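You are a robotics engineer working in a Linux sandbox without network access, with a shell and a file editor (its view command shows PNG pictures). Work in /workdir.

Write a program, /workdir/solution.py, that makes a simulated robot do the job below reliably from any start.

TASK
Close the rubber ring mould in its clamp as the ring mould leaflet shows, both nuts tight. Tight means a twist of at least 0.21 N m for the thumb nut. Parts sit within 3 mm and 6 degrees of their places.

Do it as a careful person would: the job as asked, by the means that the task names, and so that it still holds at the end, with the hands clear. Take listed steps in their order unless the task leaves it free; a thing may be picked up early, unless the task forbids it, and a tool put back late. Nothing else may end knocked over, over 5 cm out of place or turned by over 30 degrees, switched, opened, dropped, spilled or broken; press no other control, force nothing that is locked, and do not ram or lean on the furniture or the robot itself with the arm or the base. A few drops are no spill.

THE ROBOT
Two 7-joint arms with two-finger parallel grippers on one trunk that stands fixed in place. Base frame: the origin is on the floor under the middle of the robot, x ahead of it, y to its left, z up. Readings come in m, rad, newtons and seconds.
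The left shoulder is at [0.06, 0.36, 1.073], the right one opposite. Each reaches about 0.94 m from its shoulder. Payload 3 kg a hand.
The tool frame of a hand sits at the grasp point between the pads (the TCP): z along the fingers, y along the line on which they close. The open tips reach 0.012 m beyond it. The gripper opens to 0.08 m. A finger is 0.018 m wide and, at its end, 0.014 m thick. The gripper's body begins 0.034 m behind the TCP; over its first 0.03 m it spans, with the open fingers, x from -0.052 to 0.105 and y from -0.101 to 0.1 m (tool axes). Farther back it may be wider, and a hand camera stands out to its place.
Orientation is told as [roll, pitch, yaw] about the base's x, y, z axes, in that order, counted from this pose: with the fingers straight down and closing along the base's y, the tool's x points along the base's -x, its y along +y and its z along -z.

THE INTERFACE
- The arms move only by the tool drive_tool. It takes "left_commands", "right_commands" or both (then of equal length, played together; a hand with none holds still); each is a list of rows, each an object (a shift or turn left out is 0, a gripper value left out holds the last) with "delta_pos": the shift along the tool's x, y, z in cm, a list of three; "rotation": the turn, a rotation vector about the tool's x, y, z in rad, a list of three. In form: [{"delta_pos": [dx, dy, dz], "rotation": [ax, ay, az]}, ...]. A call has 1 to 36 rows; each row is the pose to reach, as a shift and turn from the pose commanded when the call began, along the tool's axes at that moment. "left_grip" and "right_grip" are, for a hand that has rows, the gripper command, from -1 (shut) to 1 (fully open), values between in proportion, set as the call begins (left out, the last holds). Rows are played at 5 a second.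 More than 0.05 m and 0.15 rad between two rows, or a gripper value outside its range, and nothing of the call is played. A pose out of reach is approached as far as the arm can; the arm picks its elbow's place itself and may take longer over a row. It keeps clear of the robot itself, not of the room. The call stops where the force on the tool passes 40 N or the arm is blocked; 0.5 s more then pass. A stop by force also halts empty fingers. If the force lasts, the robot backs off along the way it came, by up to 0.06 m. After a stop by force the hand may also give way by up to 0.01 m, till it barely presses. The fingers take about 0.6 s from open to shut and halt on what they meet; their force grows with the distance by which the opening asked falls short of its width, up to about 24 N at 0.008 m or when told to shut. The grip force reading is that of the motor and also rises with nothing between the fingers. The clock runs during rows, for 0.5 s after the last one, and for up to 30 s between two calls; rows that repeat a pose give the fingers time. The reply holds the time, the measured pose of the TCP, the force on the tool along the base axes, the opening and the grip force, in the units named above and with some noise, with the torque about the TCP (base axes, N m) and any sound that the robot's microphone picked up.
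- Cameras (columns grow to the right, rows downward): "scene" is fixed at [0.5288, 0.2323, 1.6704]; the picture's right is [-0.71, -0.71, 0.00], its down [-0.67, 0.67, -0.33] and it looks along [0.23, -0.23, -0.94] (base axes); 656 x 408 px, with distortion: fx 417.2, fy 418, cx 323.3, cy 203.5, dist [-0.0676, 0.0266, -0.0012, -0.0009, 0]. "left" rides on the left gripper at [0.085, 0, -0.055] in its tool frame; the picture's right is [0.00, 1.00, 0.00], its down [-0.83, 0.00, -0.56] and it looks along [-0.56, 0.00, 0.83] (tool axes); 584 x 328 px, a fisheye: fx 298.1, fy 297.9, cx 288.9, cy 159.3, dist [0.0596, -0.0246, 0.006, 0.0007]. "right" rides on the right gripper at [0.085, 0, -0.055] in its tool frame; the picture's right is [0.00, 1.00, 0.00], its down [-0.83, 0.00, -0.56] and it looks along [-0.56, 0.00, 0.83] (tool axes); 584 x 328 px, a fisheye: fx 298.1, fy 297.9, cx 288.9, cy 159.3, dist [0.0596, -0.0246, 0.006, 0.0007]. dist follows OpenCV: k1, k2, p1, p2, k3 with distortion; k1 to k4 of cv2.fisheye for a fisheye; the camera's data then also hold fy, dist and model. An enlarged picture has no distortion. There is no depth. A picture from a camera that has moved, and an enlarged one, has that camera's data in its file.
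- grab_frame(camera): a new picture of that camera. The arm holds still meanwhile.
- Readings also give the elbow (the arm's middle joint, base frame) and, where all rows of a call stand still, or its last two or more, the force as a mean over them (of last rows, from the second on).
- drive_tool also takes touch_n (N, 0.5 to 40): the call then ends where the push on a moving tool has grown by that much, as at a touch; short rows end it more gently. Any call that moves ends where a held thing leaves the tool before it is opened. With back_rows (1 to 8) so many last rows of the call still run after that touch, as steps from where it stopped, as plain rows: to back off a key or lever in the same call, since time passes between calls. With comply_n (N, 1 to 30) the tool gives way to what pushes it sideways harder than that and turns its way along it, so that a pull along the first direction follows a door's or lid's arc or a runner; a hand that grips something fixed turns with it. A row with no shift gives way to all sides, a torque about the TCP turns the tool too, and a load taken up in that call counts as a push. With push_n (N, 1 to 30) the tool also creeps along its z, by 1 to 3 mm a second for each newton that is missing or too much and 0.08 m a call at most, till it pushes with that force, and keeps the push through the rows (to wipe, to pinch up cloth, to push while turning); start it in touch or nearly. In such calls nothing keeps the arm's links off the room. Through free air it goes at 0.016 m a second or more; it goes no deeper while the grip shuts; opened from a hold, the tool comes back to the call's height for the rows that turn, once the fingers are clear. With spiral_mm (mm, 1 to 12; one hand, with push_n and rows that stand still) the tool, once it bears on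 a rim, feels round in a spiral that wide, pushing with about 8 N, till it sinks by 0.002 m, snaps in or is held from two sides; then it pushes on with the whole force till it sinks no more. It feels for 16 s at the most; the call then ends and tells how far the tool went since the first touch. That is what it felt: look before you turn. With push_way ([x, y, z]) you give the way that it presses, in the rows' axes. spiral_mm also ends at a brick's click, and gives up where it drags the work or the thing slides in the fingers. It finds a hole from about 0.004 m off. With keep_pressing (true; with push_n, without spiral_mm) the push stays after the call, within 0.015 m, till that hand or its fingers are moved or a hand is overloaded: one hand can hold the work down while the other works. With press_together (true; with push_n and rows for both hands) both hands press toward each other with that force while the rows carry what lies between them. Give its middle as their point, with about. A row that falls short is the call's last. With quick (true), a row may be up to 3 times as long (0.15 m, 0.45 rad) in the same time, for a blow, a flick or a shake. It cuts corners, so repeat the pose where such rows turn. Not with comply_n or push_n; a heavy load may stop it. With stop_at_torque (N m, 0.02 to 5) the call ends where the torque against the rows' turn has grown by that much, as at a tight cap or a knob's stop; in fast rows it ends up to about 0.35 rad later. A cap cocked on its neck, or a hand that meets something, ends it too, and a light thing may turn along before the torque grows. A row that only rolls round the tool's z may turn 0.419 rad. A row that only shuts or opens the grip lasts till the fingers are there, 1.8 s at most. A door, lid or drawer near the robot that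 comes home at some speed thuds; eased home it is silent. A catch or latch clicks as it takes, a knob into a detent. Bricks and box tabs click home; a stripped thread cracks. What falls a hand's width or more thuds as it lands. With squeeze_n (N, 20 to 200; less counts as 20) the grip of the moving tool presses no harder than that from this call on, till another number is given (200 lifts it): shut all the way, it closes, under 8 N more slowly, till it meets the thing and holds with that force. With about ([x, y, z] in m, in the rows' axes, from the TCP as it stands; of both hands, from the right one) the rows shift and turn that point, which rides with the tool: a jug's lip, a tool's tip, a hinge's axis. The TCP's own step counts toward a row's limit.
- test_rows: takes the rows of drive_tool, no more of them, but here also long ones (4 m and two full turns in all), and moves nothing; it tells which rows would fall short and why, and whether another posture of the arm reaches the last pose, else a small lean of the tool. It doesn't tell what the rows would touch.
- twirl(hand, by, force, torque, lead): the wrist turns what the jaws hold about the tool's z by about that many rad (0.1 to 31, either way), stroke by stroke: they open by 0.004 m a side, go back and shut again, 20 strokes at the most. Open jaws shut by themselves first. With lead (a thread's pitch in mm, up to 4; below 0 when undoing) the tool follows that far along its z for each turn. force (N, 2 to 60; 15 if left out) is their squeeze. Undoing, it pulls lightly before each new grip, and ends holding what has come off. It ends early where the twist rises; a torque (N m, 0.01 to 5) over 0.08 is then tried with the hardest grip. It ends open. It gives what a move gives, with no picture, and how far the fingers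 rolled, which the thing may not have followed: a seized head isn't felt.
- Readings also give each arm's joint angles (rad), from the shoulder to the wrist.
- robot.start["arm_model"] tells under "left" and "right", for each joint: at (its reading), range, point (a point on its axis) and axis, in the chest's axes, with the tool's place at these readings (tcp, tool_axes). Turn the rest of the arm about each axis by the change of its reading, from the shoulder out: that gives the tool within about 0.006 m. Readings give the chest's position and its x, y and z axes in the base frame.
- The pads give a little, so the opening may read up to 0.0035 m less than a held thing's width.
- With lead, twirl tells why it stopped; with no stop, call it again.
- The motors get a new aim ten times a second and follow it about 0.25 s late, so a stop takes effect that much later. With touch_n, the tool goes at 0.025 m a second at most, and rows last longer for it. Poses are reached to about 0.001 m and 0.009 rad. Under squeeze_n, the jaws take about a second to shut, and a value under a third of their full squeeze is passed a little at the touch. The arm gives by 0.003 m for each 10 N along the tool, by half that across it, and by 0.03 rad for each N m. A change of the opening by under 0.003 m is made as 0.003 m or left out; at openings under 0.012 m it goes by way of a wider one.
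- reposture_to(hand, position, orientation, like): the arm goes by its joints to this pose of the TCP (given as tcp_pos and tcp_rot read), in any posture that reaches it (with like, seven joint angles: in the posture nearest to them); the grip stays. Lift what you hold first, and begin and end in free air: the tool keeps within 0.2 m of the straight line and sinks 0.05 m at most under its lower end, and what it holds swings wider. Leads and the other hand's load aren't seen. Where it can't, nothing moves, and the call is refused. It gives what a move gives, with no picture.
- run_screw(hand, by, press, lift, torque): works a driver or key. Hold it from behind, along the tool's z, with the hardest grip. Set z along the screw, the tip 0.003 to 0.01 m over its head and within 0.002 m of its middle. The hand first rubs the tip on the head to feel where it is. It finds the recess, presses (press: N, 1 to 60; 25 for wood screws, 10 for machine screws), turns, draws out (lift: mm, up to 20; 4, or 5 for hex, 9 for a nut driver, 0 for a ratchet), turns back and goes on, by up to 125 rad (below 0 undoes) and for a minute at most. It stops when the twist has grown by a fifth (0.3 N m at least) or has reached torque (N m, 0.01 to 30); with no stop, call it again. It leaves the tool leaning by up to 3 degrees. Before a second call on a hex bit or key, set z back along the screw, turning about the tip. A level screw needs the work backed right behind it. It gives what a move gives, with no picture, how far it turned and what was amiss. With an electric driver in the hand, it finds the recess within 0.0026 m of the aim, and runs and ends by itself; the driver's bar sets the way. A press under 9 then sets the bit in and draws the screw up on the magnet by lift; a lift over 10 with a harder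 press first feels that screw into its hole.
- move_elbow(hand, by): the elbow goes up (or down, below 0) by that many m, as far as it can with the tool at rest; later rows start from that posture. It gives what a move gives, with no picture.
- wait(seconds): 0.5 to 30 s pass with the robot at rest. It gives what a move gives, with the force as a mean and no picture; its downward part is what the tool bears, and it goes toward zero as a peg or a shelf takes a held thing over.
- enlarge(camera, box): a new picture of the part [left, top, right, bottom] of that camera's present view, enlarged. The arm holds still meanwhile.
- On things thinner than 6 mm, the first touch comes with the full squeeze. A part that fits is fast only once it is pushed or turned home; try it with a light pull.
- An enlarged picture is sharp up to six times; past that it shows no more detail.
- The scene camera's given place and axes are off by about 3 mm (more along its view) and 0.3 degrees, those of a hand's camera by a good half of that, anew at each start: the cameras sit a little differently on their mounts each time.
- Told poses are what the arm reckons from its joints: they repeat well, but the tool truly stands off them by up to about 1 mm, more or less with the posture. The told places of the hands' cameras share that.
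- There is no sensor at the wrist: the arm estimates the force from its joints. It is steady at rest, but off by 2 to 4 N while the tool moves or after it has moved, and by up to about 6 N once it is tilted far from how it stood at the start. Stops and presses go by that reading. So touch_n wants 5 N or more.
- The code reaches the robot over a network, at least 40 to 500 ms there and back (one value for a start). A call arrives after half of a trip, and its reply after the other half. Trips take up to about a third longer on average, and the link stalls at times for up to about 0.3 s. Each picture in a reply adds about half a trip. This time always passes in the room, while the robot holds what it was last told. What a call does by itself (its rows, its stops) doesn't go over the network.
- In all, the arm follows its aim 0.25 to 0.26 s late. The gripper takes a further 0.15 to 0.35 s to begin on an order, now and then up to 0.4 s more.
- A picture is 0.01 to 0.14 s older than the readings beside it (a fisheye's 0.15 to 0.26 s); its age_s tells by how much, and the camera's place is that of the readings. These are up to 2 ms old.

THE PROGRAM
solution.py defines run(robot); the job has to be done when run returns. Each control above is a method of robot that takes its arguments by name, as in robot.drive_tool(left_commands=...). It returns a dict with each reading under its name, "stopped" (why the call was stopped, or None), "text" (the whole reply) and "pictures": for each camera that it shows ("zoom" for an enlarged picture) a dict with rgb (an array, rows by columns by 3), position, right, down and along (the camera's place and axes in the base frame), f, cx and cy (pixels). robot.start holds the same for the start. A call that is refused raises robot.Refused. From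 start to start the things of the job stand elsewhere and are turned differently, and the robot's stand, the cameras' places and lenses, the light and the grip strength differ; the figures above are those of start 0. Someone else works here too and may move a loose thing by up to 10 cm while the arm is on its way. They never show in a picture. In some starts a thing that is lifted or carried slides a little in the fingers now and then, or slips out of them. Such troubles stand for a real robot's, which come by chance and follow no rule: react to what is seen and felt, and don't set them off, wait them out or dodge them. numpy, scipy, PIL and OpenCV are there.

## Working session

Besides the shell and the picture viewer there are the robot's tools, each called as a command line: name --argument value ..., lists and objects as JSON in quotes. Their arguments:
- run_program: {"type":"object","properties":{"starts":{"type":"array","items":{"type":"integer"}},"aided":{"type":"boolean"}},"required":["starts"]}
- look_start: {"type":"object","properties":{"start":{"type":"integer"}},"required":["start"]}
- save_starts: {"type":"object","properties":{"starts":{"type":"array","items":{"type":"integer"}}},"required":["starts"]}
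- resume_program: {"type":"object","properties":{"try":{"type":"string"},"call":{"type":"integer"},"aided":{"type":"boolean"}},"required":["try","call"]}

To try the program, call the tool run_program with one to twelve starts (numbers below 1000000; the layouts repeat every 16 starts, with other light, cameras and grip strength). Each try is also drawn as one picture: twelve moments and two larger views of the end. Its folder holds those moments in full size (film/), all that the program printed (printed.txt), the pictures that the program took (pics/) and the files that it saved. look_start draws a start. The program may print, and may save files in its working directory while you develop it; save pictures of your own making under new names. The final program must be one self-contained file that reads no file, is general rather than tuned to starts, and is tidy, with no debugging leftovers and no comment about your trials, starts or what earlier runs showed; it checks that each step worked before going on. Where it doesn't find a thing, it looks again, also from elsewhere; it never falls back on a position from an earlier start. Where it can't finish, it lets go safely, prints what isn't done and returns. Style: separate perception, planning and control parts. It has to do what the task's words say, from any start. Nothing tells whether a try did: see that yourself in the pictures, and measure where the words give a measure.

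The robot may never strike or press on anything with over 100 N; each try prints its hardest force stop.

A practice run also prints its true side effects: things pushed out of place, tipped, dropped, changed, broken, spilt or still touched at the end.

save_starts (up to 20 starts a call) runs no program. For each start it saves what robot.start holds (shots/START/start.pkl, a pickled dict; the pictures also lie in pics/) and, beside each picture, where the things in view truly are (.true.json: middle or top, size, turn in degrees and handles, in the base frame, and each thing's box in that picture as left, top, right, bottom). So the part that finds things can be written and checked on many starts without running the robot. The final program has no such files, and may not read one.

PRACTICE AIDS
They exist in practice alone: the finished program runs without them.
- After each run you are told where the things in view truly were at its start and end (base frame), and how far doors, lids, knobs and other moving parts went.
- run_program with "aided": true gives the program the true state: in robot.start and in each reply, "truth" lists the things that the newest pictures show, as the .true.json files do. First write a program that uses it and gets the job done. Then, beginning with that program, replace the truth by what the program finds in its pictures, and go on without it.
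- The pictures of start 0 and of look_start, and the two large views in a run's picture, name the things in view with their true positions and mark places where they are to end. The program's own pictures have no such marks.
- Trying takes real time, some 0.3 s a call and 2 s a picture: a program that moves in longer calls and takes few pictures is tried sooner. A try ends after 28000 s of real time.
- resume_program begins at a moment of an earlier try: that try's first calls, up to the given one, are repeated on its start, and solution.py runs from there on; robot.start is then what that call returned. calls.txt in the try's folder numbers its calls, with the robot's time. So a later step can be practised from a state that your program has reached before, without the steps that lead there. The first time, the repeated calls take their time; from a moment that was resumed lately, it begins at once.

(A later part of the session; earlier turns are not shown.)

```bash
cd /workdir; wc -l src/*.py; cat src/60_job.py
```

```text
   23 src/00_head.py
  164 src/10_geometry.py
  137 src/20_shapes.py
  237 src/30_fit.py
  122 src/35_find.py
  209 src/38_scene.py
   67 src/45_arm.py
  291 src/47_plan.py
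   51 src/48_views.py
  152 src/50_hand.py
  299 src/60_job.py
 1752 total
def corners_of(*bodies):
    return np.concatenate([transform(pose, solid.skin(1.0)) for solids, pose in bodies for solid in solids])


class Job:
    """Carries the steps out, looking before and checking after each."""

    TROUBLES_ALLOWED = 14
    STAND_OFF, SAFE_HEIGHT = 5 * MM, STUD_TOP + 15 * MM
    NUT_PLAY, RUNNING_TORQUE = 0.7 * MM, 0.08
    SIDE_STEPS = ((0, 0), (1.4, 0), (-1.4, 0), (0, 1.6), (0, -1.6))

    def __init__(self, robot):
        self.robot = robot
        self.hands = {side: Hand(robot, side) for side in ("right", "left")}
        self.scene = Scene()
        self.planner = Planner(self.scene, {side: hand.reach for side, hand in self.hands.items()})
        self.working_side = None
        self.label_known = self.nuts_tight = False

    def terrain(self):
        return Terrain(self.scene)

    def park(self, hand):
        shoulder = hand.reach.shoulder
        rest = make_pose(shoulder + (0.32, 0.14 * np.sign(shoulder[1]), 0.0), FINGERS_DOWN)
        if not hand.is_at(rest, 0.02):
            self.fly(hand, rest)

    def fly(self, hand, goal):
        if self.scene.clutter is None:
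            hand.follow(hand.reach.path(hand.pose, goal, 0.042), grip=1.0)
        else:
            hand.travel(goal, self.terrain(), FULL_OPENING)

    def take_hand(self, side):
        for other in self.hands.values():
            if other.side != side:
                self.park(other)
        self.working_side = side
        return self.hands[side]

    # ---- looking ----

    def survey(self):
        """Look the table over with both hands, and again from elsewhere if something is not found."""
        views = []
        for round_number in range(len(Viewpoints.SURVEY_ROUNDS)):
            for side in self.hands:
                hand = self.take_hand(side)
                for tool in hand.viewpoints.survey(round_number, hand.reach.shoulder[2] + 0.097):
                    self.fly(hand, tool)
                    views.append(hand.look())
            missing = self.scene.survey(views)
            if not missing:
                return
        if self.scene.clamp in missing:
            raise Lost("the clamp was not found")

    def calibrate(self, hand):
        """Find how the camera sits on the hand, and the table's height, from views all round one part."""
        scene, terrain = self.scene, self.terrain()
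        rounds = {thing: hand.viewpoints.all_round(thing.position, terrain) for thing in (scene.pink, scene.yellow, scene.plate)
                  if thing in scene.loose and thing.pose is not None}
        thing = max(rounds, key=lambda thing: len(rounds[thing]) + 2 * min(hand.reach.slack(thing.pose @ grip_pose(PINK, 0)), 0.15), default=None)
        if thing is None or len(rounds[thing]) < 3:
            return None
        self.take_hand(hand.side)
        hand.mount_error, views = np.eye(4), []
        for tool in rounds[thing]:
            self.fly(hand, tool)
            views.append(hand.look(corners_of((thing.shape.solids, thing.pose))))
        others = scene.bodies_near(thing.position, [thing])
        fits = [fit_mount(views, thing.shape, thing.pose @ flat_pose(yaw=turn), others) for turn in look_alike_turns(thing.shape)]
        error, pose, support = max(fits, key=lambda fit: fit[2])
        if support < CLEAR_SUPPORT or np.linalg.norm(error[:3, 3]) > 7 * MM:
            raise Lost(f"the views of the {thing.name} do not agree")
        hand.mount_error, hand.calibrated = error, True
        thing.pose = flat_pose(*pose[:2, 3], scene.table, yaw_of(pose))
        return pose[2, 3]

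    def calibrate_cameras(self):
        heights = [self.calibrate(hand) for hand in reversed(self.hands.values()) if not hand.calibrated]
        heights = [height for height in heights if height is not None]
        if heights:
            self.scene.set_table(float(np.mean(heights)))

    def look_at_stack(self, hand):
        view = hand.look(corners_of(*[(thing.shape.solids, thing.pose) for thing in self.scene.stack]))
        if not self.scene.update_stack([view]):
            raise Lost("the clamp is not where it was")
        return view

    def read_label(self):
        """Turn the clamp's frame so that the sprue comes to lie at the side with the label."""
        clamp, terrain, shares = self.scene.clamp, self.terrain(), {}
        for side in (-1, 1):
            face, normal = transform(clamp.pose, (0, side * 0.03, 6 * MM)), side * clamp.pose[:3, 1]
            views = {name: hand.viewpoints.facing(face, normal, terrain) for name, hand in self.hands.items()}
            names = [name for name, tool in views.items() if tool is not None]
            if names and not any(share is not None and abs(share - 0.5) > 0.42 for share in shares.values()):
                name = max(names, key=lambda name: self.hands[name].reach.slack(views[name]))
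                hand = self.take_hand(name)
                self.fly(hand, views[name])
                shares[side] = self.scene.label_share(self.look_at_stack(hand), side)
        if all(share is None for share in shares.values()):
            raise Lost("neither long side of the clamp could be seen")
        front, back = (0.55 if shares.get(side) is None else shares[side] for side in (-1, 1))
        if back > front:
            clamp.pose = clamp.pose @ flat_pose(yaw=np.pi)
        self.label_known = True

    def look_before_touching(self, hand, thing, tool, opening):
        """Hover over the tool pose and find the thing again; returns the tool pose to suit."""
        before = thing.pose
        hand.travel(raised(tool, HOVER + (0.035 if thing is self.scene.clamp else 0.0)), self.terrain(), opening)
        if thing is self.scene.clamp:
            self.look_at_stack(hand)
        elif not self.scene.update_loose(thing, hand.look(corners_of(([solid.grown(4 * MM) for solid in thing.shape.solids], before)))):
            raise Lost(f"the {thing.name} is not where it was")
        if np.abs(pose_difference(thing.pose, before) / np.repeat((10 * MM, 0.3), 3)).max() > 1:
            raise Trouble(f"the {thing.name} lies otherwise than was planned for")
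        return thing.pose @ inverse(before) @ tool

    # ---- handling ----

    def come_down(self, hand, thing, tool):
        """Lower the fingers beside the thing, feeling for anything in the way."""
        height = max(thing.shape.height - TIP_HEIGHTS[thing.shape], 6 * MM) + self.STAND_OFF
        hand.settle(raised(tool, height))
        if hand.feel_along(UP * (tool[2, 3] - hand.pose[2, 3])) and hand.pose[2, 3] - tool[2, 3] > 2 * MM:
            raise Lost(f"the fingers came down on something at the {thing.name}")

    def drag(self, drag):
        hand, thing = self.take_hand(drag.side), drag.thing
        self.come_down(hand, thing, self.look_before_touching(hand, thing, drag.start, drag.opening))
        stroke = drag.shift + FINGER_GAP * unit(drag.shift)
        hand.follow(hand.reach.path(hand.pose, shifted(hand.pose, stroke), 6 * MM))
        hand.follow([shifted(hand.pose, -FINGER_GAP * unit(drag.shift))])
        hand.rise(HOVER)
        thing.pose = shifted(thing.pose, drag.shift)

    def pick(self, hand, move):
        thing = move.thing
        self.come_down(hand, thing, self.look_before_touching(hand, thing, thing.pose @ move.grip, thing.shape.width + 2 * FINGER_GAP))
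        load_pose = inverse(hand.pose) @ thing.pose
        load_pose[1, 3] = (inverse(move.grip))[1, 3]
        load_pose[:3, :3] = inverse(move.grip)[:3, :3]
        hand.grip(thing.shape, load_pose)
        self.scene.held = thing
        hand.rise(15 * MM)

    def over(self, hand, place, height):
        """The tool's pose at which its load is so high above the place."""
        return raised(place.pose, height) @ inverse(hand.load_pose)

    def measure_load(self, hand, place):
        """Measure in one picture how the load sits in the fingers and where its place is."""
        solids = [solid.grown(4 * MM) for solid in hand.load.solids]
        view = hand.look(corners_of((solids, hand.pose @ hand.load_pose), (solids, place.pose)))
        if not hand.refit_load(view, self.scene.bodies_near(place.pose[:3, 3])):
            raise Trouble(f"the {hand.load.name} has shifted in the fingers")
        if place.host and self.scene.mounted:
            self.scene.update_stack([view], IN_STACK, 2 * MM)

    def line_up(self, hand, place):
        """Bring the load above where it enters its place, with a look at the clamp on the way."""
        if place.host:
            terrain = self.terrain()
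            hand.travel(hand.viewpoints.of_stack(self.scene, self.over(hand, place, 0.0), terrain, hand.skin, hand.blockers), terrain)
            self.look_at_stack(hand)
        hand.travel(self.over(hand, place, place.entry + 15 * MM), self.terrain())
        self.measure_load(hand, place)

    def gap_left(self, hand, place):
        return hand.pose[2, 3] - self.over(hand, place, 0.0)[2, 3]

    def pressed_home(self, hand, place, force, **options):
        hand.press(force, **options)
        self.measure_load(hand, place)
        return self.gap_left(hand, place) < 2.2 * MM

    def push_home(self, hand, place):
        """Lower the load into its place; where it catches, feel round for the way in or try a little to the side."""
        for shift in self.SIDE_STEPS:
            aside = replace(place, offset=place.offset @ flat_pose(*np.multiply(shift, MM)))
            hand.settle(self.over(hand, aside, place.entry + 3 * MM))
            hand.feel_along(-UP * (self.gap_left(hand, place) + 4 * MM))
            if place.host is None or self.pressed_home(hand, place, 12.0):
                return
            if not hand.load.soft and self.pressed_home(hand, place, 14.0, spiral_mm=3):
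                return
            if self.gap_left(hand, place) < place.entry - 3 * MM and self.pressed_home(hand, place, 25.0):
                return
            hand.rise(place.entry + 8 * MM - self.gap_left(hand, place))
        raise Trouble(f"the {hand.load.name} does not go home")

    def let_go(self, hand, thing, pose):
        hand.open_to(thing.shape.width + 2 * FINGER_GAP)
        self.scene.put(thing, pose)
        self.scene.held = None
        hand.rise(HOVER)

    def carry_out(self, move):
        hand, thing, place = self.take_hand(move.side), move.thing, move.place
        self.pick(hand, move)
        self.line_up(hand, place)
        self.push_home(hand, place)
        self.let_go(hand, thing, place.pose)
        if place.host:
            self.scene.mounted.append(thing)
            self.look_at_stack(hand)

    # ---- the nuts ----

    def look_at_nut(self, nut):
        """Hover over a nut on its stud and measure it; returns the hand that is to turn it."""
        side, tool = self.planner.nut_grip(nut, self.working_side)
        hand = self.take_hand(side)
        hand.travel(raised(tool, HOVER), self.terrain(), NUT.width + 4 * FINGER_GAP)
        if not self.scene.update_nut(nut, self.look_at_stack(hand)):
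            raise Lost("a nut is not on its stud")
        return hand

    def turn_nut(self, hand, nut, travel, torque):
        """Turn the nut down by the travel at the most; returns whether the twist rose to the torque."""
        yaw = yaw_of(nut.pose) + np.pi / 12
        yaw += np.round(wrapped(yaw_of(hand.pose @ make_pose(axes=FINGERS_DOWN)) - yaw) / NUT.period) * NUT.period
        self.come_down(hand, nut, flat_pose(*nut.position) @ grip_pose(NUT, yaw))
        height = hand.pose[2, 3]
        rose = hand.twirl(2 * np.pi * travel / THREAD_PITCH, torque)
        nut.pose = raised(nut.pose, max(hand.pose[2, 3] - height, -self.scene.play_under(nut)))
        hand.rise(HOVER)
        return rose

    def run_down(self, nut):
        """Run the nut down to just above the plate, which it would tip if it bore on it alone."""
        for _ in range(4):
            hand = self.look_at_nut(nut)
            if self.scene.play_under(nut) < 2 * self.NUT_PLAY:
                return
            self.turn_nut(hand, nut, self.scene.play_under(nut) - self.NUT_PLAY, self.RUNNING_TORQUE)
        raise Trouble("a nut does not run down")

    def fasten(self):
        """Run both nuts down, then tighten them by turns so that the plate stays level."""
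        for nut in reversed(self.scene.nuts):
            self.run_down(nut)
        raise SystemExit
        self.nuts_tight = True

    # ---- the whole job ----

    def put_back(self, hand):
        """Take the load back to where it was picked up, high enough to pass over anything."""
        thing = self.scene.held
        above = self.over(hand, Place(thing.pose), self.SAFE_HEIGHT)
        hand.rise(max(above[2, 3] - hand.pose[2, 3], 1 * MM))
        hand.travel(above, self.terrain())
        hand.feel_along(-UP * (self.SAFE_HEIGHT + 4 * MM))

    def get_clear(self):
        """Put down what is held, and lift the open hands above all things."""
        for hand in self.hands.values():
            if hand.load:
                self.put_back(hand)
            below = 0.0 if self.scene.table is None else self.scene.table + self.SAFE_HEIGHT + FINGER_TIP - hand.pose[2, 3]
            if below > 0:
                hand.open_to(min(hand.opening + 2 * FINGER_GAP, FULL_OPENING))
                hand.rise(below + 5 * MM)
        self.scene.held = None

    def assemble(self):
        while len(self.scene.mounted) < len(self.scene.parts):
            if self.scene.nuts[-1] in self.scene.mounted and not self.nuts_tight:
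                self.fasten()
            move = self.planner.clamp_move()
            if move is None and not self.label_known:
                self.read_label()
            move = move or self.planner.next_move()
            if isinstance(move, Drag):
                self.drag(move)
            else:
                self.carry_out(move)

    def run(self):
        for _ in range(self.TROUBLES_ALLOWED):
            try:
                self.get_clear()
                self.survey()
                self.calibrate_cameras()
                self.assemble()
                break
            except (Trouble, self.robot.Refused) as trouble:
                print(f"Looking again: {trouble}.")


def run(robot):
    Job(robot).run()
```

```bash
cd /workdir; cat src/50_hand.py; cat dev_hook.py; cat resume.py; cat lg.sh; cat build.sh
```

```text
# ======================================================================================
# Control
# ======================================================================================

class Lost(Trouble):
    """Something is not where it was thought to be."""


def camera_pose(picture):
    axes = Rotation.from_matrix(np.array([picture["right"], picture["down"], picture["along"]]).T).as_matrix()
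    return make_pose(picture["position"], axes)


class Hand:
    """One arm with its gripper and its camera."""

    ROWS_PER_CALL, REST_ROWS = 34, 2
    TOUCH = 7.0

    def __init__(self, robot, side):
        self.robot, self.side, self.reading = robot, side, robot.start
        self.reach = Reach(robot.start["arm_model"][side], np.array(robot.start["chest position"]))
        self.lens = robot.start["pictures"][side]
        self.camera_on_tool = inverse(self.pose) @ camera_pose(self.lens)
        self.viewpoints = Viewpoints(self.reach, self.camera_on_tool)
        self.mount_error, self.calibrated = np.eye(4), False
        self.load, self.load_pose = None, None

    def read(self, name):
        return np.array(self.reading[f"{self.side}_{name}"])

    @property
    def pose(self):
        return make_pose(self.read("tcp_pos"), Rotation.from_euler("xyz", self.read("tcp_rot")).as_matrix() @ FINGERS_DOWN)

    @property
    def opening(self):
        return float(self.read("gripper_width"))

    @property
    def blockers(self):
        """The hand's solids and its load's, with their poses in the tool's frame."""
        return [(hand_solids(self.opening), np.eye(4))] + ([(self.load.solids, self.load_pose)] if self.load else [])

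    @property
    def skin(self):
        load = [transform(self.load_pose, solid.skin(8 * MM)) for solid in self.load.solids] if self.load else []
        return np.concatenate([hand_skin(round(self.opening, 3))] + load)

    def holds(self, shape):
        return -4.5 * MM < self.opening - shape.width < 2.5 * MM

    def play(self, poses, grip=None, **options):
        """One call through the poses, which count from the measured pose; returns why it was stopped, or None."""
        steps = [inverse(self.pose) @ pose for pose in poses]
        rows = [{"delta_pos": (100 * step[:3, 3]).tolist(), "rotation": rotation_vector(step).tolist()} for step in steps]
        if grip is not None:
            options[f"{self.side}_grip"] = grip
        self.reading = self.robot.drive_tool(**{f"{self.side}_commands": rows}, **options)
        if self.load and not self.holds(self.load):
            self.load = None
            raise Lost("the part slipped out of the fingers")
        return self.reading["stopped"]

    def follow(self, poses, grip=None):
        """Go through the poses in free air and come to rest on the last."""
        for first in range(0, len(poses), self.ROWS_PER_CALL):
            stretch = poses[first:first + self.ROWS_PER_CALL]
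            for _ in range(3):
                if self.play(stretch + [stretch[-1]] * self.REST_ROWS, grip):
                    raise Lost(f"the {self.side} hand met something on its way")
                if self.is_at(stretch[-1], 3 * MM):
                    break
                stretch = self.reach.path(self.pose, stretch[-1], 0.03)[:self.ROWS_PER_CALL]
            if not self.is_at(stretch[-1], 5 * MM):
                raise Trouble(f"the {self.side} arm fell short of a pose")

    def is_at(self, pose, tolerance):
        error = pose_difference(pose, self.pose)
        return np.abs(error[:3]).max() < tolerance and np.abs(error[3:]).max() < 11 * tolerance

    def travel(self, goal, terrain, opening=None):
        skin = self.skin if opening is None else np.concatenate([self.skin, hand_skin(opening)])
        poses = route(self.reach, terrain, self.pose, goal, skin, 0.03 if self.load else 0.042)
        self.follow(poses, None if opening is None else 2 * opening / FULL_OPENING - 1)

    def rise(self, height):
        self.follow(self.reach.path(self.pose, raised(self.pose, height), 0.015))

    def settle(self, goal):
        """Go straight to a pose nearby and take out what error is left."""
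        for _ in range(3):
            if self.is_at(goal, 0.6 * MM):
                return
            self.follow(self.reach.path(self.pose, goal, 0.015))

    def feel_along(self, shift):
        """Go by the shift until something is touched; returns whether it was."""
        count = min(int(np.ceil(np.linalg.norm(shift) / (5 * MM))), self.ROWS_PER_CALL)
        return bool(self.play([shifted(self.pose, shift * (row + 1) / count) for row in range(count)], touch_n=self.TOUCH))

    def press(self, force, **options):
        """Press straight down where the tool stands."""
        self.play([self.pose] * 5, push_n=force, push_way=(-UP @ self.pose[:3, :3]).tolist(), **options)

    def open_to(self, opening):
        self.load = None
        self.play([self.pose], 2 * opening / FULL_OPENING - 1)

    def grip(self, shape, load_pose):
        self.play([self.pose], -1.0)
        if not self.holds(shape):
            raise Lost(f"the fingers did not close on the {shape.name}")
        self.load, self.load_pose = shape.squeezed_to(self.opening), load_pose

    def twirl(self, angle, torque):
        """Turn a nut clockwise by the angle; returns whether the twist rose to the torque first."""
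        while angle > 0.15:
            self.reading = self.robot.twirl(hand=self.side, by=min(angle, 31.0), torque=torque, lead=THREAD_PITCH / MM)
            reason = self.reading["stopped"]
            if reason and "twist" in reason:
                return True
            if reason or self.reading["fingers rolled"] < 0.1:
                raise Trouble(f"a nut could not be turned ({reason})")
            angle -= self.reading["fingers rolled"]
        return False

    def look(self, points=None):
        """An undistorted picture that takes in the points, or as much as the lens does."""
        size = np.array(self.lens["rgb"].shape[1::-1])
        middle, half = size / 2, size[1] / 2
        if points is not None:
            local = transform(inverse(self.pose @ self.camera_on_tool), points)
            off_axis = np.arctan2(np.linalg.norm(local[:, :2], axis=1), local[:, 2])
            pixels = (self.lens["cx"], self.lens["cy"]) + self.lens["f"] * off_axis[:, None] * unit(local[:, :2])
            low, high = np.clip(pixels.min(0), 0, size), np.clip(pixels.max(0), 0, size)
            middle, half = (low + high) / 2, np.clip((high - low).max() / 2 + 14, size[0] / 12, half)
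        corner = np.rint(np.clip(middle - half, 0, size - 2 * int(half))).astype(int)
        box = [*corner.tolist(), *(corner + 2 * int(half)).tolist()]
        picture = self.robot.enlarge(camera=self.side, box=box)["pictures"]["zoom"]
        return View(picture, camera_pose(picture) @ self.mount_error, [(solids, self.pose @ pose) for solids, pose in self.blockers])

    def refit_load(self, view, others):
        """Measure how the load sits in the fingers; returns whether the view bears it out."""
        bare = copy.copy(view)
        bare.blockers = view.blockers[:1]
        pose, support = fit_held(bare, self.load, self.pose @ self.load_pose, self.pose[:3, :3], others)
        if support > FAIR_SUPPORT:
            self.load_pose = inverse(self.pose) @ pose
        return support > FAIR_SUPPORT




# ---------------- dev ----------------
import pickle, traceback, time, json
np.set_printoptions(precision=1, suppress=True, linewidth=200)
TN={'yellow mould half':'yellow mould half','pink mould half':'pink mould half','pressure plate':'pressure plate','clamp':'mould clamp','slim core':'slim brass core','stout core':'stout brass core','sprue bush':'brass sprue bush','thumb nut':'thumb nut'}
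class Spy:
    def __init__(s,robot):
        s.r=robot;s.start=robot.start;s.Refused=robot.Refused;s.n=0;s.truth=robot.start.get('truth');s.t=0;s.log=open('log.txt','w')
    def __getattr__(s,name):
        f=getattr(s.r,name)
        def call(**k):
            r=f(**k);s.n+=1
            if r.get('truth'): s.truth=r['truth']
            s.t=r.get('time',s.t)
            if name!='enlarge':
                side=k.get('hand') or ('left' if 'left_commands' in k else 'right')
                opt={a:(round(b,2) if isinstance(b,float) else b) for a,b in k.items() if 'commands' not in a and a!='push_way'}
                g=lambda n:np.array(r.get(f'{side}_{n}',0))
                tail=' '.join(l for l in r['text'].split('\n') if not l.startswith(('left_','right_','chest','time')) and 'joints allow' not in l)[:400].replace('the force on the tool changed by as much as was asked','TOUCH').split('; the commanded pose now')[0]
                s.say(f"  {name} {side[0]} n={len(k.get(side+'_commands',[]))} {opt} p={g('tcp_pos')*1e3} F={g('contact_force')} Mz={g('moment')[2] if g('moment').size>1 else 0:.2f} w={g('gripper_width')*1e3:.1f} j3={g('joint angles')[2]:.2f} j7={g('joint angles')[6]:.2f} ez={g('elbow')[2]:.2f} | {tail}")
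            return r
        return call
    def say(s,x): s.log.write(f'{s.n:3d} {s.t:5.0f} {x}\n');s.log.flush()
def terr(spy,shape,pose):
    c=[t for t in (spy.truth or []) if t['name']==TN[shape.name]]
    if not c: return ''
    mid=transform(pose,UP*(0.036 if shape.name=='clamp' else shape.height/2))
    t=min(c,key=lambda t:np.linalg.norm(np.array(t['centre'])-mid))
    return f"err={(mid-t['centre'])*1e3} {np.degrees(wrapped(yaw_of(pose)-np.radians(t['yaw']),2*np.pi if shape.name=='clamp' else shape.period)) if shape.period else 0:.1f}"
VIEWS=[]
def install(spy):
    global fit_pose
    _fit=fit_pose
    def fit(views,shape,pose,leeway,others=(),*a,**k):
        p,s=_fit(views,shape,pose,leeway,others,*a,**k)
        if not QUIET: 
            spy.say(f"    fit {shape.name} v{len(views)} sup={s:.2f} d={pose_difference(p,pose)[:3]*1e3} r={np.degrees(pose_difference(p,pose)[3:])} {terr(spy,shape,p)}")
            VIEWS.append((spy.n,views[-1],shape,pose,p,s,list(others)))
        return p,s
    fit_pose=fit
    def wrap(cls,name,quiet=False,show=lambda *a:''):
        f=getattr(cls,name)
        def g(self,*a,**k):
            if quiet: QUIET.append(1)
            else: spy.say(f'{name} {show(*a)}')
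            try: r=f(self,*a,**k)
            finally:
                if quiet: QUIET.pop()
            if quiet: spy.say(f'{name} -> {[t.name for t in r] if isinstance(r,list) else r}')
            return r
        setattr(cls,name,g)
    wrap(Scene,'survey',True);wrap(Scene,'label_share',True);wrap(Job,'calibrate',True)
    _ml=Job.measure_load
    def ml(self,hand,place):
        b=hand.pose@hand.load_pose;_ml(self,hand,place);a=hand.pose@hand.load_pose
        spy.say(f'    MEAS slid={pose_difference(a,b)[:3]*1e3} off={pose_difference(a,place.pose)[:3]*1e3} r={np.degrees(pose_difference(a,place.pose)[3:])}')
    Job.measure_load=ml
    _un=Scene.update_nut
    def un(self,nut,view):
        QUIET.append(1);ok=_un(self,nut,view);QUIET.pop()
        p,s=fit_pose([view],NUT,nut.pose,ON_STUD,self.bodies_near(nut.position,[nut]))
        spy.say(f"    NUT ok={ok} play={self.play_under(nut)*1e3:.2f} {[(t['name'][:5],t['foot_top_z'],t['tilt'],t['yaw']) for t in (spy.truth or []) if ('nut' in t['name'] or 'plate' in t['name']) and t['centre'][2]>.78]}")
        return ok
    Scene.update_nut=un
    wrap(Job,'carry_out',show=lambda m:f"{m.thing.name} {m.side} cost={m.cost:.1f} host={m.place.host and m.place.host.name} tilt={np.pi-lean_of(m.grip):.2f}")
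    for n in('drag','line_up','push_home','let_go','read_label','run_down','fasten','put_back'):
        if hasattr(Job,n): wrap(Job,n,show=lambda *a:' '.join(str(x) for x in a if isinstance(x,Exception)))
QUIET=[]
def dump():
    out=[]
    for n,v,sh,p0,p,s,o in VIEWS:
        out.append(dict(n=n,jpg=cv2.imencode('.jpg',v.rgb,[1,92])[1],f=v.focal,c=v.centre,camera=v.camera,name=sh.name,p0=p0,p=p,s=s,
            px=v.project(transform(p,visible_edges(v,sh,p,o)[:,:3])).astype(np.float32)))
    pickle.dump(out,open('fits.pkl','wb'))
STATES={};RESUME=None
def things(job): return [job.scene.clamp]+job.scene.parts
def checkpoint(job,spy,start):
    sc=job.scene;T=things(job)
    STATES[spy.n]=dict(poses=[t.pose for t in T],mounted=[T.index(t) for t in sc.mounted],table=sc.table,clutter=sc.clutter.astype(np.float16),bare=np.packbits(sc.bare),
        mounts={s:h.mount_error for s,h in job.hands.items()},flags={k:v for k,v in vars(job).items() if isinstance(v,(bool,str,int,float))},start=start)
def restore(job,st,spy):
    sc=job.scene;T=things(job)
    for t,p in zip(T,st['poses']): t.pose=p
    sc.mounted=[T[i] for i in st['mounted']];sc.table=st['table'];sc.clutter=st['clutter'].astype(np.float32)
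    sc.bare=np.unpackbits(st['bare']).reshape(Grid.SHAPE)>0
    for s,h in job.hands.items(): h.mount_error=st['mounts'][s];h.calibrated=True;h.reading=spy.r.start
    vars(job).update(st['flags'])
def run(robot):
    global print
    import zlib,base64
    spy=Spy(robot);install(spy)
    _print=print
    def print(*a):
        spy.say('PRINT '+' '.join(map(str,a)));_print(spy.n,*a)
    if RESUME:
        spy.n,st=pickle.loads(zlib.decompress(base64.b64decode(RESUME)));start=st['start']
        spy.start=dict(start,pictures={s:dict(p,rgb=np.zeros((328,584,3),np.uint8)) for s,p in start['pictures'].items()})
    else:
        start={k:v for k,v in robot.start.items() if k not in('truth','pictures')}
        start['pictures']={s:{k:v for k,v in robot.start['pictures'][s].items() if k!='rgb'} for s in('left','right')}
    job=Job(spy)
    for name in('carry_out','fasten','drag','run_down','tighten'):
        def w(name=name,f=getattr(Job,name,None)):
            def g(self,*a,**k):
                checkpoint(self,spy,start);return f(self,*a,**k)
            return g
        if hasattr(Job,name): setattr(Job,name,w())
    try:
        if RESUME:
            restore(job,st,spy)
            _s=Job.survey;_g=Job.get_clear
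            def skip(self): Job.survey=_s;Job.get_clear=_g
            Job.survey=skip;Job.get_clear=lambda self:None
        if 'experiment' in globals(): experiment(job,spy)
        else: job.run()
    except BaseException as e:
        spy.say(traceback.format_exc());print('EXC',repr(e))
        if job.scene.clutter is not None: checkpoint(job,spy,start)
    dump();open('states.z','wb').write(zlib.compress(pickle.dumps(STATES)))
import sys,pickle,zlib,base64,glob
run,n=sys.argv[1],int(sys.argv[2])
S=pickle.loads(zlib.decompress(open(f'/workdir/runs/{run}/states.z','rb').read()));print(sorted(S))
src=''.join(open(f).read() for f in sorted(glob.glob('/workdir/src/*.py')))+open('/workdir/dev_hook.py').read()
src+="\nRESUME=%r\n"%base64.b64encode(zlib.compress(pickle.dumps((n,S[n])))).decode()
for f in sys.argv[3:]: src+=open(f).read()
open('/workdir/solution.py','w').write(src)
#!/bin/bash
# usage: lg.sh run from-call [to-call]
awk -v a=$2 -v b=${3:-9999} '$1+0>=a && $1+0<=b && $1 ~ /^[0-9]+$/ || /Trouble|Lost|Error/' runs/$1/log.txt | sed "s/drive_tool //;s/ mould half//;s/'//g;s/  */ /g" | cut -c1-${W:-200}
#!/bin/bash
cd /workdir
cat src/*.py > solution.py
if [ "$1" != final ]; then cat dev_hook.py >> solution.py; fi
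python -m py_compile solution.py
```

```bash
cd /workdir; cat src/00_head.py src/10_geometry.py src/20_shapes.py
```

```text
"""Close the rubber ring mould in its clamp, in the order of the leaflet.

The file has five parts: geometry, the shapes of the things, perception, planning and control.
Lengths are in metres, poses are 4 x 4 matrices, and a part's origin is the middle of its underside.
"""
import copy
import itertools
from contextlib import contextmanager
from dataclasses import dataclass, field, replace
from functools import cached_property, lru_cache

import cv2
import numpy as np
from scipy import ndimage
from scipy.spatial.transform import Rotation

MM = 0.001


class Trouble(Exception):
    """A step did not work out."""


# ======================================================================================
# Geometry
# ======================================================================================

UP = np.array([0.0, 0.0, 1.0])
FINGERS_DOWN = np.diag([-1.0, 1.0, -1.0])


def rotation(vector):
    return Rotation.from_rotvec(vector).as_matrix()


def rotation_vector(matrix):
    return Rotation.from_matrix(matrix[:3, :3]).as_rotvec()


def make_pose(position=(0, 0, 0), axes=np.eye(3)):
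    pose = np.eye(4)
    pose[:3, :3] = axes
    pose[:3, 3] = position
    return pose


def flat_pose(x=0.0, y=0.0, z=0.0, yaw=0.0):
    return make_pose((x, y, z), rotation(UP * yaw))


def tool_axes(yaw, tilt=0.0):
    """Fingers down, turned by yaw, then tipped away from the camera's side by tilt."""
    return rotation(UP * yaw) @ rotation([0, -tilt, 0]) @ FINGERS_DOWN


def inverse(pose):
    return make_pose(-pose[:3, :3].T @ pose[:3, 3], pose[:3, :3].T)


def transform(pose, points):
    return np.asarray(points) @ pose[:3, :3].T + pose[:3, 3]


def shifted(pose, shift):
    return make_pose(pose[:3, 3] + shift, pose[:3, :3])


def raised(pose, height):
    return shifted(pose, UP * height)


def nudged(pose, step):
    """The pose shifted by step[:3] and turned about its own origin by step[3:]."""
    return make_pose(pose[:3, 3] + step[:3], rotation(step[3:]) @ pose[:3, :3])


def yaw_of(pose):
    return float(np.arctan2(pose[1, 0], pose[0, 0]))


def lean_of(pose):
    return float(np.arccos(np.clip(pose[2, 2], -1, 1)))


def wrapped(angle, period=2 * np.pi):
    return (angle + period / 2) % period - period / 2


def unit(vectors):
    return vectors / np.maximum(np.linalg.norm(vectors, axis=-1, keepdims=True), 1e-12)


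def swing_between(start, end):
    """The rotation vector of the shortest turn that takes one direction to another."""
    axis = np.cross(start, end)
    return unit(axis) * np.arctan2(np.linalg.norm(axis), start @ end)


def slab_span(start, step, low, high):
    """The stretch of start + t * step that lies between low and high."""
    step = np.where(np.abs(step) < 1e-12, 1e-12, step)
    first, second = (low - start) / step, (high - start) / step
    return np.minimum(first, second), np.maximum(first, second)


@dataclass
class Box:
    low: tuple
    high: tuple

    def distance(self, points):
        beyond = np.maximum(self.low - points, points - self.high)
        return np.linalg.norm(np.maximum(beyond, 0), axis=-1) + np.minimum(beyond.max(-1), 0)

    def hides(self, eye, points, margin):
        enter, leave = slab_span(eye, points - eye, np.subtract(self.low, margin), np.add(self.high, margin))
        return np.maximum(enter.max(-1), 0) < np.minimum(leave.min(-1), 1)

    def grown(self, margin):
        return Box(np.subtract(self.low, margin), np.add(self.high, margin))

    def skin(self, spacing):
        ticks = [np.linspace(a, b, int(np.ceil((b - a) / spacing)) + 1) for a, b in zip(self.low, self.high)]
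        points = np.stack(np.meshgrid(*ticks), -1).reshape(-1, 3)
        return points[self.distance(points) > -1e-6]


@dataclass
class Cylinder:
    radius: float
    bottom: float
    top: float
    centre: tuple = (0.0, 0.0)

    def distance(self, points):
        beyond = np.stack([np.linalg.norm(points[..., :2] - self.centre, axis=-1) - self.radius,
                           np.maximum(self.bottom - points[..., 2], points[..., 2] - self.top)], -1)
        return np.linalg.norm(np.maximum(beyond, 0), axis=-1) + np.minimum(beyond.max(-1), 0)

    def hides(self, eye, points, margin):
        start, step = eye[:2] - self.centre, points - eye
        square = np.maximum((step[:, :2] ** 2).sum(-1), 1e-12)
        nearest = -(step[:, :2] @ start) / square
        inside = nearest ** 2 - (start @ start - (self.radius + margin) ** 2) / square
        half = np.sqrt(np.maximum(inside, 0))
        enter, leave = slab_span(eye[2], step[:, 2], self.bottom - margin, self.top + margin)
        enter, leave = np.maximum(enter, nearest - half), np.minimum(leave, nearest + half)
        return (inside > 0) & (np.maximum(enter, 0) < np.minimum(leave, 1))

    def grown(self, margin):
        return Cylinder(self.radius + margin, self.bottom - margin, self.top + margin, self.centre)

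    def skin(self, spacing):
        levels = np.linspace(self.bottom, self.top, int(np.ceil((self.top - self.bottom) / spacing)) + 1)
        return np.concatenate([circle(self.radius, z, self.centre, 12)[:, :3] for z in levels])

    def flanks(self, eye):
        """The two lines along which the side passes out of sight."""
        towards = eye[:2] - self.centre
        spread = np.arccos(min(self.radius / max(np.linalg.norm(towards), 1e-9), 1.0))
        angles = np.arctan2(towards[1], towards[0]) + np.array([-spread, spread])
        feet = self.centre + self.radius * np.stack([np.cos(angles), np.sin(angles)], -1)
        return np.concatenate([line((*foot, self.bottom), (*foot, self.top), 1 * MM) for foot in feet])


def line(start, end, spacing=2 * MM):
    """Samples of a straight edge: each row holds a point and the edge's direction there."""
    start, end = np.array(start), np.array(end)
    count = max(2, int(np.linalg.norm(end - start) / spacing))
    points = start + (np.arange(count)[:, None] + 1) / (count + 1) * (end - start)
    return np.hstack([points, np.tile(unit(end - start), (count, 1))])


def circle(radius, z, centre=(0.0, 0.0), count=40):
    angles = np.arange(count) * 2 * np.pi / count
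    cos, sin, one = np.cos(angles), np.sin(angles), np.ones(count)
    return np.stack([centre[0] + radius * cos, centre[1] + radius * sin, z * one, -sin, cos, 0 * one], -1)


def polygon(corners, z):
    return np.concatenate([line((*a, z), (*b, z)) for a, b in zip(corners, np.roll(corners, -1, 0))])


def rectangle(length, width):
    return np.array([(1, 1), (-1, 1), (-1, -1), (1, -1)]) * (length / 2, width / 2)


# ======================================================================================
# The shapes of the parts and of the hand
# ======================================================================================

@dataclass(eq=False)
class Shape:
    """A part: its solids, the edges that a picture shows of it, and points on its top face.

    It looks the same after a turn by period, is gripped across width, and has the given outline
    from the height of its waist up to its top. Riders are other shapes, with their poses, that move with it.
    """

    name: str
    colour: str
    height: float
    solids: list
    edges: np.ndarray
    face: np.ndarray
    round_sides: list = field(default_factory=list)
    period: float = 2 * np.pi
    width: float = 0.0
    outline: np.ndarray = None
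    waist: float = 0.0
    riders: tuple = ()
    soft: bool = False

    @property
    def is_round(self):
        return self.period == 0

    @property
    def radius(self):
        return float(np.linalg.norm(self.edges[:, :2], axis=1).max())

    def squeezed_to(self, opening):
        """The shape as it is between the fingers: a rubber block gets narrower."""
        if not self.soft:
            return self
        scale = np.array([1, opening / self.width, 1])
        return replace(self, edges=self.edges * np.tile(scale, 2), solids=[Box(box.low * scale, box.high * scale) for box in self.solids])


def block(length, width, bottom, top, x=0.0, y=0.0):
    return Box((x - length / 2, y - width / 2, bottom), (x + length / 2, y + width / 2, top))


BASE_TOP, RIB_TOP, STUD_TOP = 12 * MM, 17 * MM, 72 * MM
HALF_HEIGHT, BORE_DEPTH, PLATE_HEIGHT, STEM_LENGTH = 16 * MM, 8 * MM, 8 * MM, 20 * MM
STUDS = [(56 * MM, 0.0), (-56 * MM, 0.0)]
STOUT_BORE, SLIM_BORE, SPRUE = (16 * MM, 0.0), (-17 * MM, 0.0), (0.0, -17 * MM)
PLATE_TOP = BASE_TOP + 2 * HALF_HEIGHT + PLATE_HEIGHT
THREAD_PITCH, THREAD_START = 1.25 * MM, PLATE_TOP + 7.3 * MM


def face_points(xs, ys, z):
    return np.array([(x * MM, y * MM, z) for x in xs for y in ys])


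def clamp_shape():
    ribs = [block(48 * MM, 5 * MM, BASE_TOP, RIB_TOP, y=side * 28.5 * MM) for side in (1, -1)]
    ribs += [block(5 * MM, 24 * MM, BASE_TOP, RIB_TOP, x=side * 39.5 * MM) for side in (1, -1)]
    studs = [Cylinder(3.95 * MM, BASE_TOP, STUD_TOP - 1 * MM, centre) for centre in STUDS]
    edges = [polygon(rectangle(149.4 * MM, 89.4 * MM), BASE_TOP - 0.6 * MM)]
    edges += [circle(3 * MM, STUD_TOP, centre, 14) for centre in STUDS]
    return Shape("clamp", "steel", BASE_TOP, [block(149.6 * MM, 89.6 * MM, 0, BASE_TOP - 0.5 * MM)] + ribs + studs,
                 np.concatenate(edges), face_points((-68, -45, -20, 20, 45, 68), (-39, 39), BASE_TOP),
                 [Cylinder(3.95 * MM, 22 * MM, STUD_TOP - 2 * MM, centre) for centre in STUDS], np.pi, 62 * MM,
                 rectangle(150 * MM, 90 * MM), BASE_TOP)


def half_shape(name, colour, bevel, circles):
    corners = rectangle(72 * MM, 50 * MM)
    edges = [polygon(rectangle(72 * MM - bevel, 50 * MM - bevel), HALF_HEIGHT - bevel / 3), polygon(corners, bevel)]
    edges += [line((*corner, 0), (*corner, HALF_HEIGHT)) for corner in corners * (1 - bevel / 0.08)]
    edges += [circle(radius * MM, HALF_HEIGHT, centre, int(4 * radius + 8)) for radius, centre in circles]
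    return Shape(name, colour, HALF_HEIGHT, [block(72 * MM, 50 * MM, 0, HALF_HEIGHT)], np.concatenate(edges),
                 face_points((-31, -16, 16, 31), (-20, 20), HALF_HEIGHT), width=50 * MM, outline=corners, waist=3 * MM, soft=True)


def plate_shape():
    edges = [polygon(rectangle(140 * MM, 52 * MM), PLATE_HEIGHT)]
    edges += [circle(4.6 * MM, PLATE_HEIGHT, centre, 28) for centre in STUDS]
    edges += [circle(3.8 * MM, PLATE_HEIGHT, (0.0, side * SPRUE[1]), 24) for side in (1, -1)]
    return Shape("pressure plate", "steel", PLATE_HEIGHT, [block(140 * MM, 52 * MM, 0, PLATE_HEIGHT)],
                 np.concatenate(edges), face_points((-64, -40, -18, 18, 40, 64), (-19, 19), PLATE_HEIGHT),
                 period=np.pi, width=52 * MM, outline=rectangle(140 * MM, 52 * MM), waist=PLATE_HEIGHT)


def core_shape(name, radius):
    height, chamfer = 23 * MM, 1.35 * MM
    body = Cylinder(radius, chamfer, height - chamfer)
    edges = [circle(radius, body.top), circle(radius - 1.18 * MM, height), circle(radius, body.bottom)]
    return Shape(name, "gold", height, [body, Cylinder(radius - 1.18 * MM, 0, height)], np.concatenate(edges),
                 circle(radius / 2, height, count=6)[:, :3], [body], 0, 2 * radius, circle(radius, 0)[:, :2], 10 * MM)


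def bush_shape():
    height = 34 * MM
    head, stem = Cylinder(8 * MM, STEM_LENGTH, height), Cylinder(2.8 * MM, 0, STEM_LENGTH)
    edges = [circle(8 * MM, height), circle(6.14 * MM, height), circle(8 * MM, STEM_LENGTH), circle(2.8 * MM, 0, count=16)]
    return Shape("sprue bush", "gold", height, [head, stem], np.concatenate(edges),
                 circle(7 * MM, height, count=8)[:, :3], [head, stem], 0, 16 * MM, circle(8 * MM, 0)[:, :2], 24 * MM)


def nut_shape():
    height, collar = 15 * MM, 5 * MM
    corners = circle(15 * MM, 0, count=12)[:, :2]
    edges = [polygon(corners, height), polygon(corners, collar), circle(4.22 * MM, height, count=28)]
    return Shape("thumb nut", "black", height, [Cylinder(14.6 * MM, collar, height), Cylinder(10 * MM, 0, collar)],
                 np.concatenate(edges), circle(10 * MM, height, count=8)[:, :3], period=np.pi / 6, width=29 * MM,
                 outline=corners, waist=collar + 2 * MM)


CLAMP, PLATE, BUSH, NUT = clamp_shape(), plate_shape(), bush_shape(), nut_shape()
YELLOW = half_shape("yellow mould half", "gold", 0.3 * MM, [(12.8, STOUT_BORE), (10.54, SLIM_BORE)])
PINK = half_shape("pink mould half", "pink", 0.0, [(10.04, STOUT_BORE), (7.76, SLIM_BORE), (3.18, SPRUE)])
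STOUT, SLIM = core_shape("stout core", 9.75 * MM), core_shape("slim core", 7.45 * MM)

FINGER_TIP = 12 * MM
FULL_OPENING = 80 * MM
HAND_BODY = [Box((-22 * MM, -101 * MM, -112 * MM), (22 * MM, 101 * MM, -34 * MM)),
             Box((-53 * MM, -18 * MM, -82 * MM), (-22 * MM, 18 * MM, -44 * MM)),
             Cylinder(46 * MM, -220 * MM, -100 * MM)]
HAND_CAMERA = Box((74 * MM, -14 * MM, -84 * MM), (109 * MM, 14 * MM, -48 * MM))


def hand_solids(opening):
    """The fingers and the hand's body in the tool's frame."""
    half = opening / 2
    fingers = []
    for side in (1, -1):
        fingers.append(block(19 * MM, 15 * MM, -9 * MM, FINGER_TIP, y=side * (half + 7 * MM)))
        fingers.append(block(21 * MM, 17 * MM, -21 * MM, -9 * MM, y=side * (half + 13.5 * MM)))
        fingers.append(block(21 * MM, 17 * MM, -34 * MM, -21 * MM, y=side * (half + 18 * MM)))
    return fingers + HAND_BODY
```

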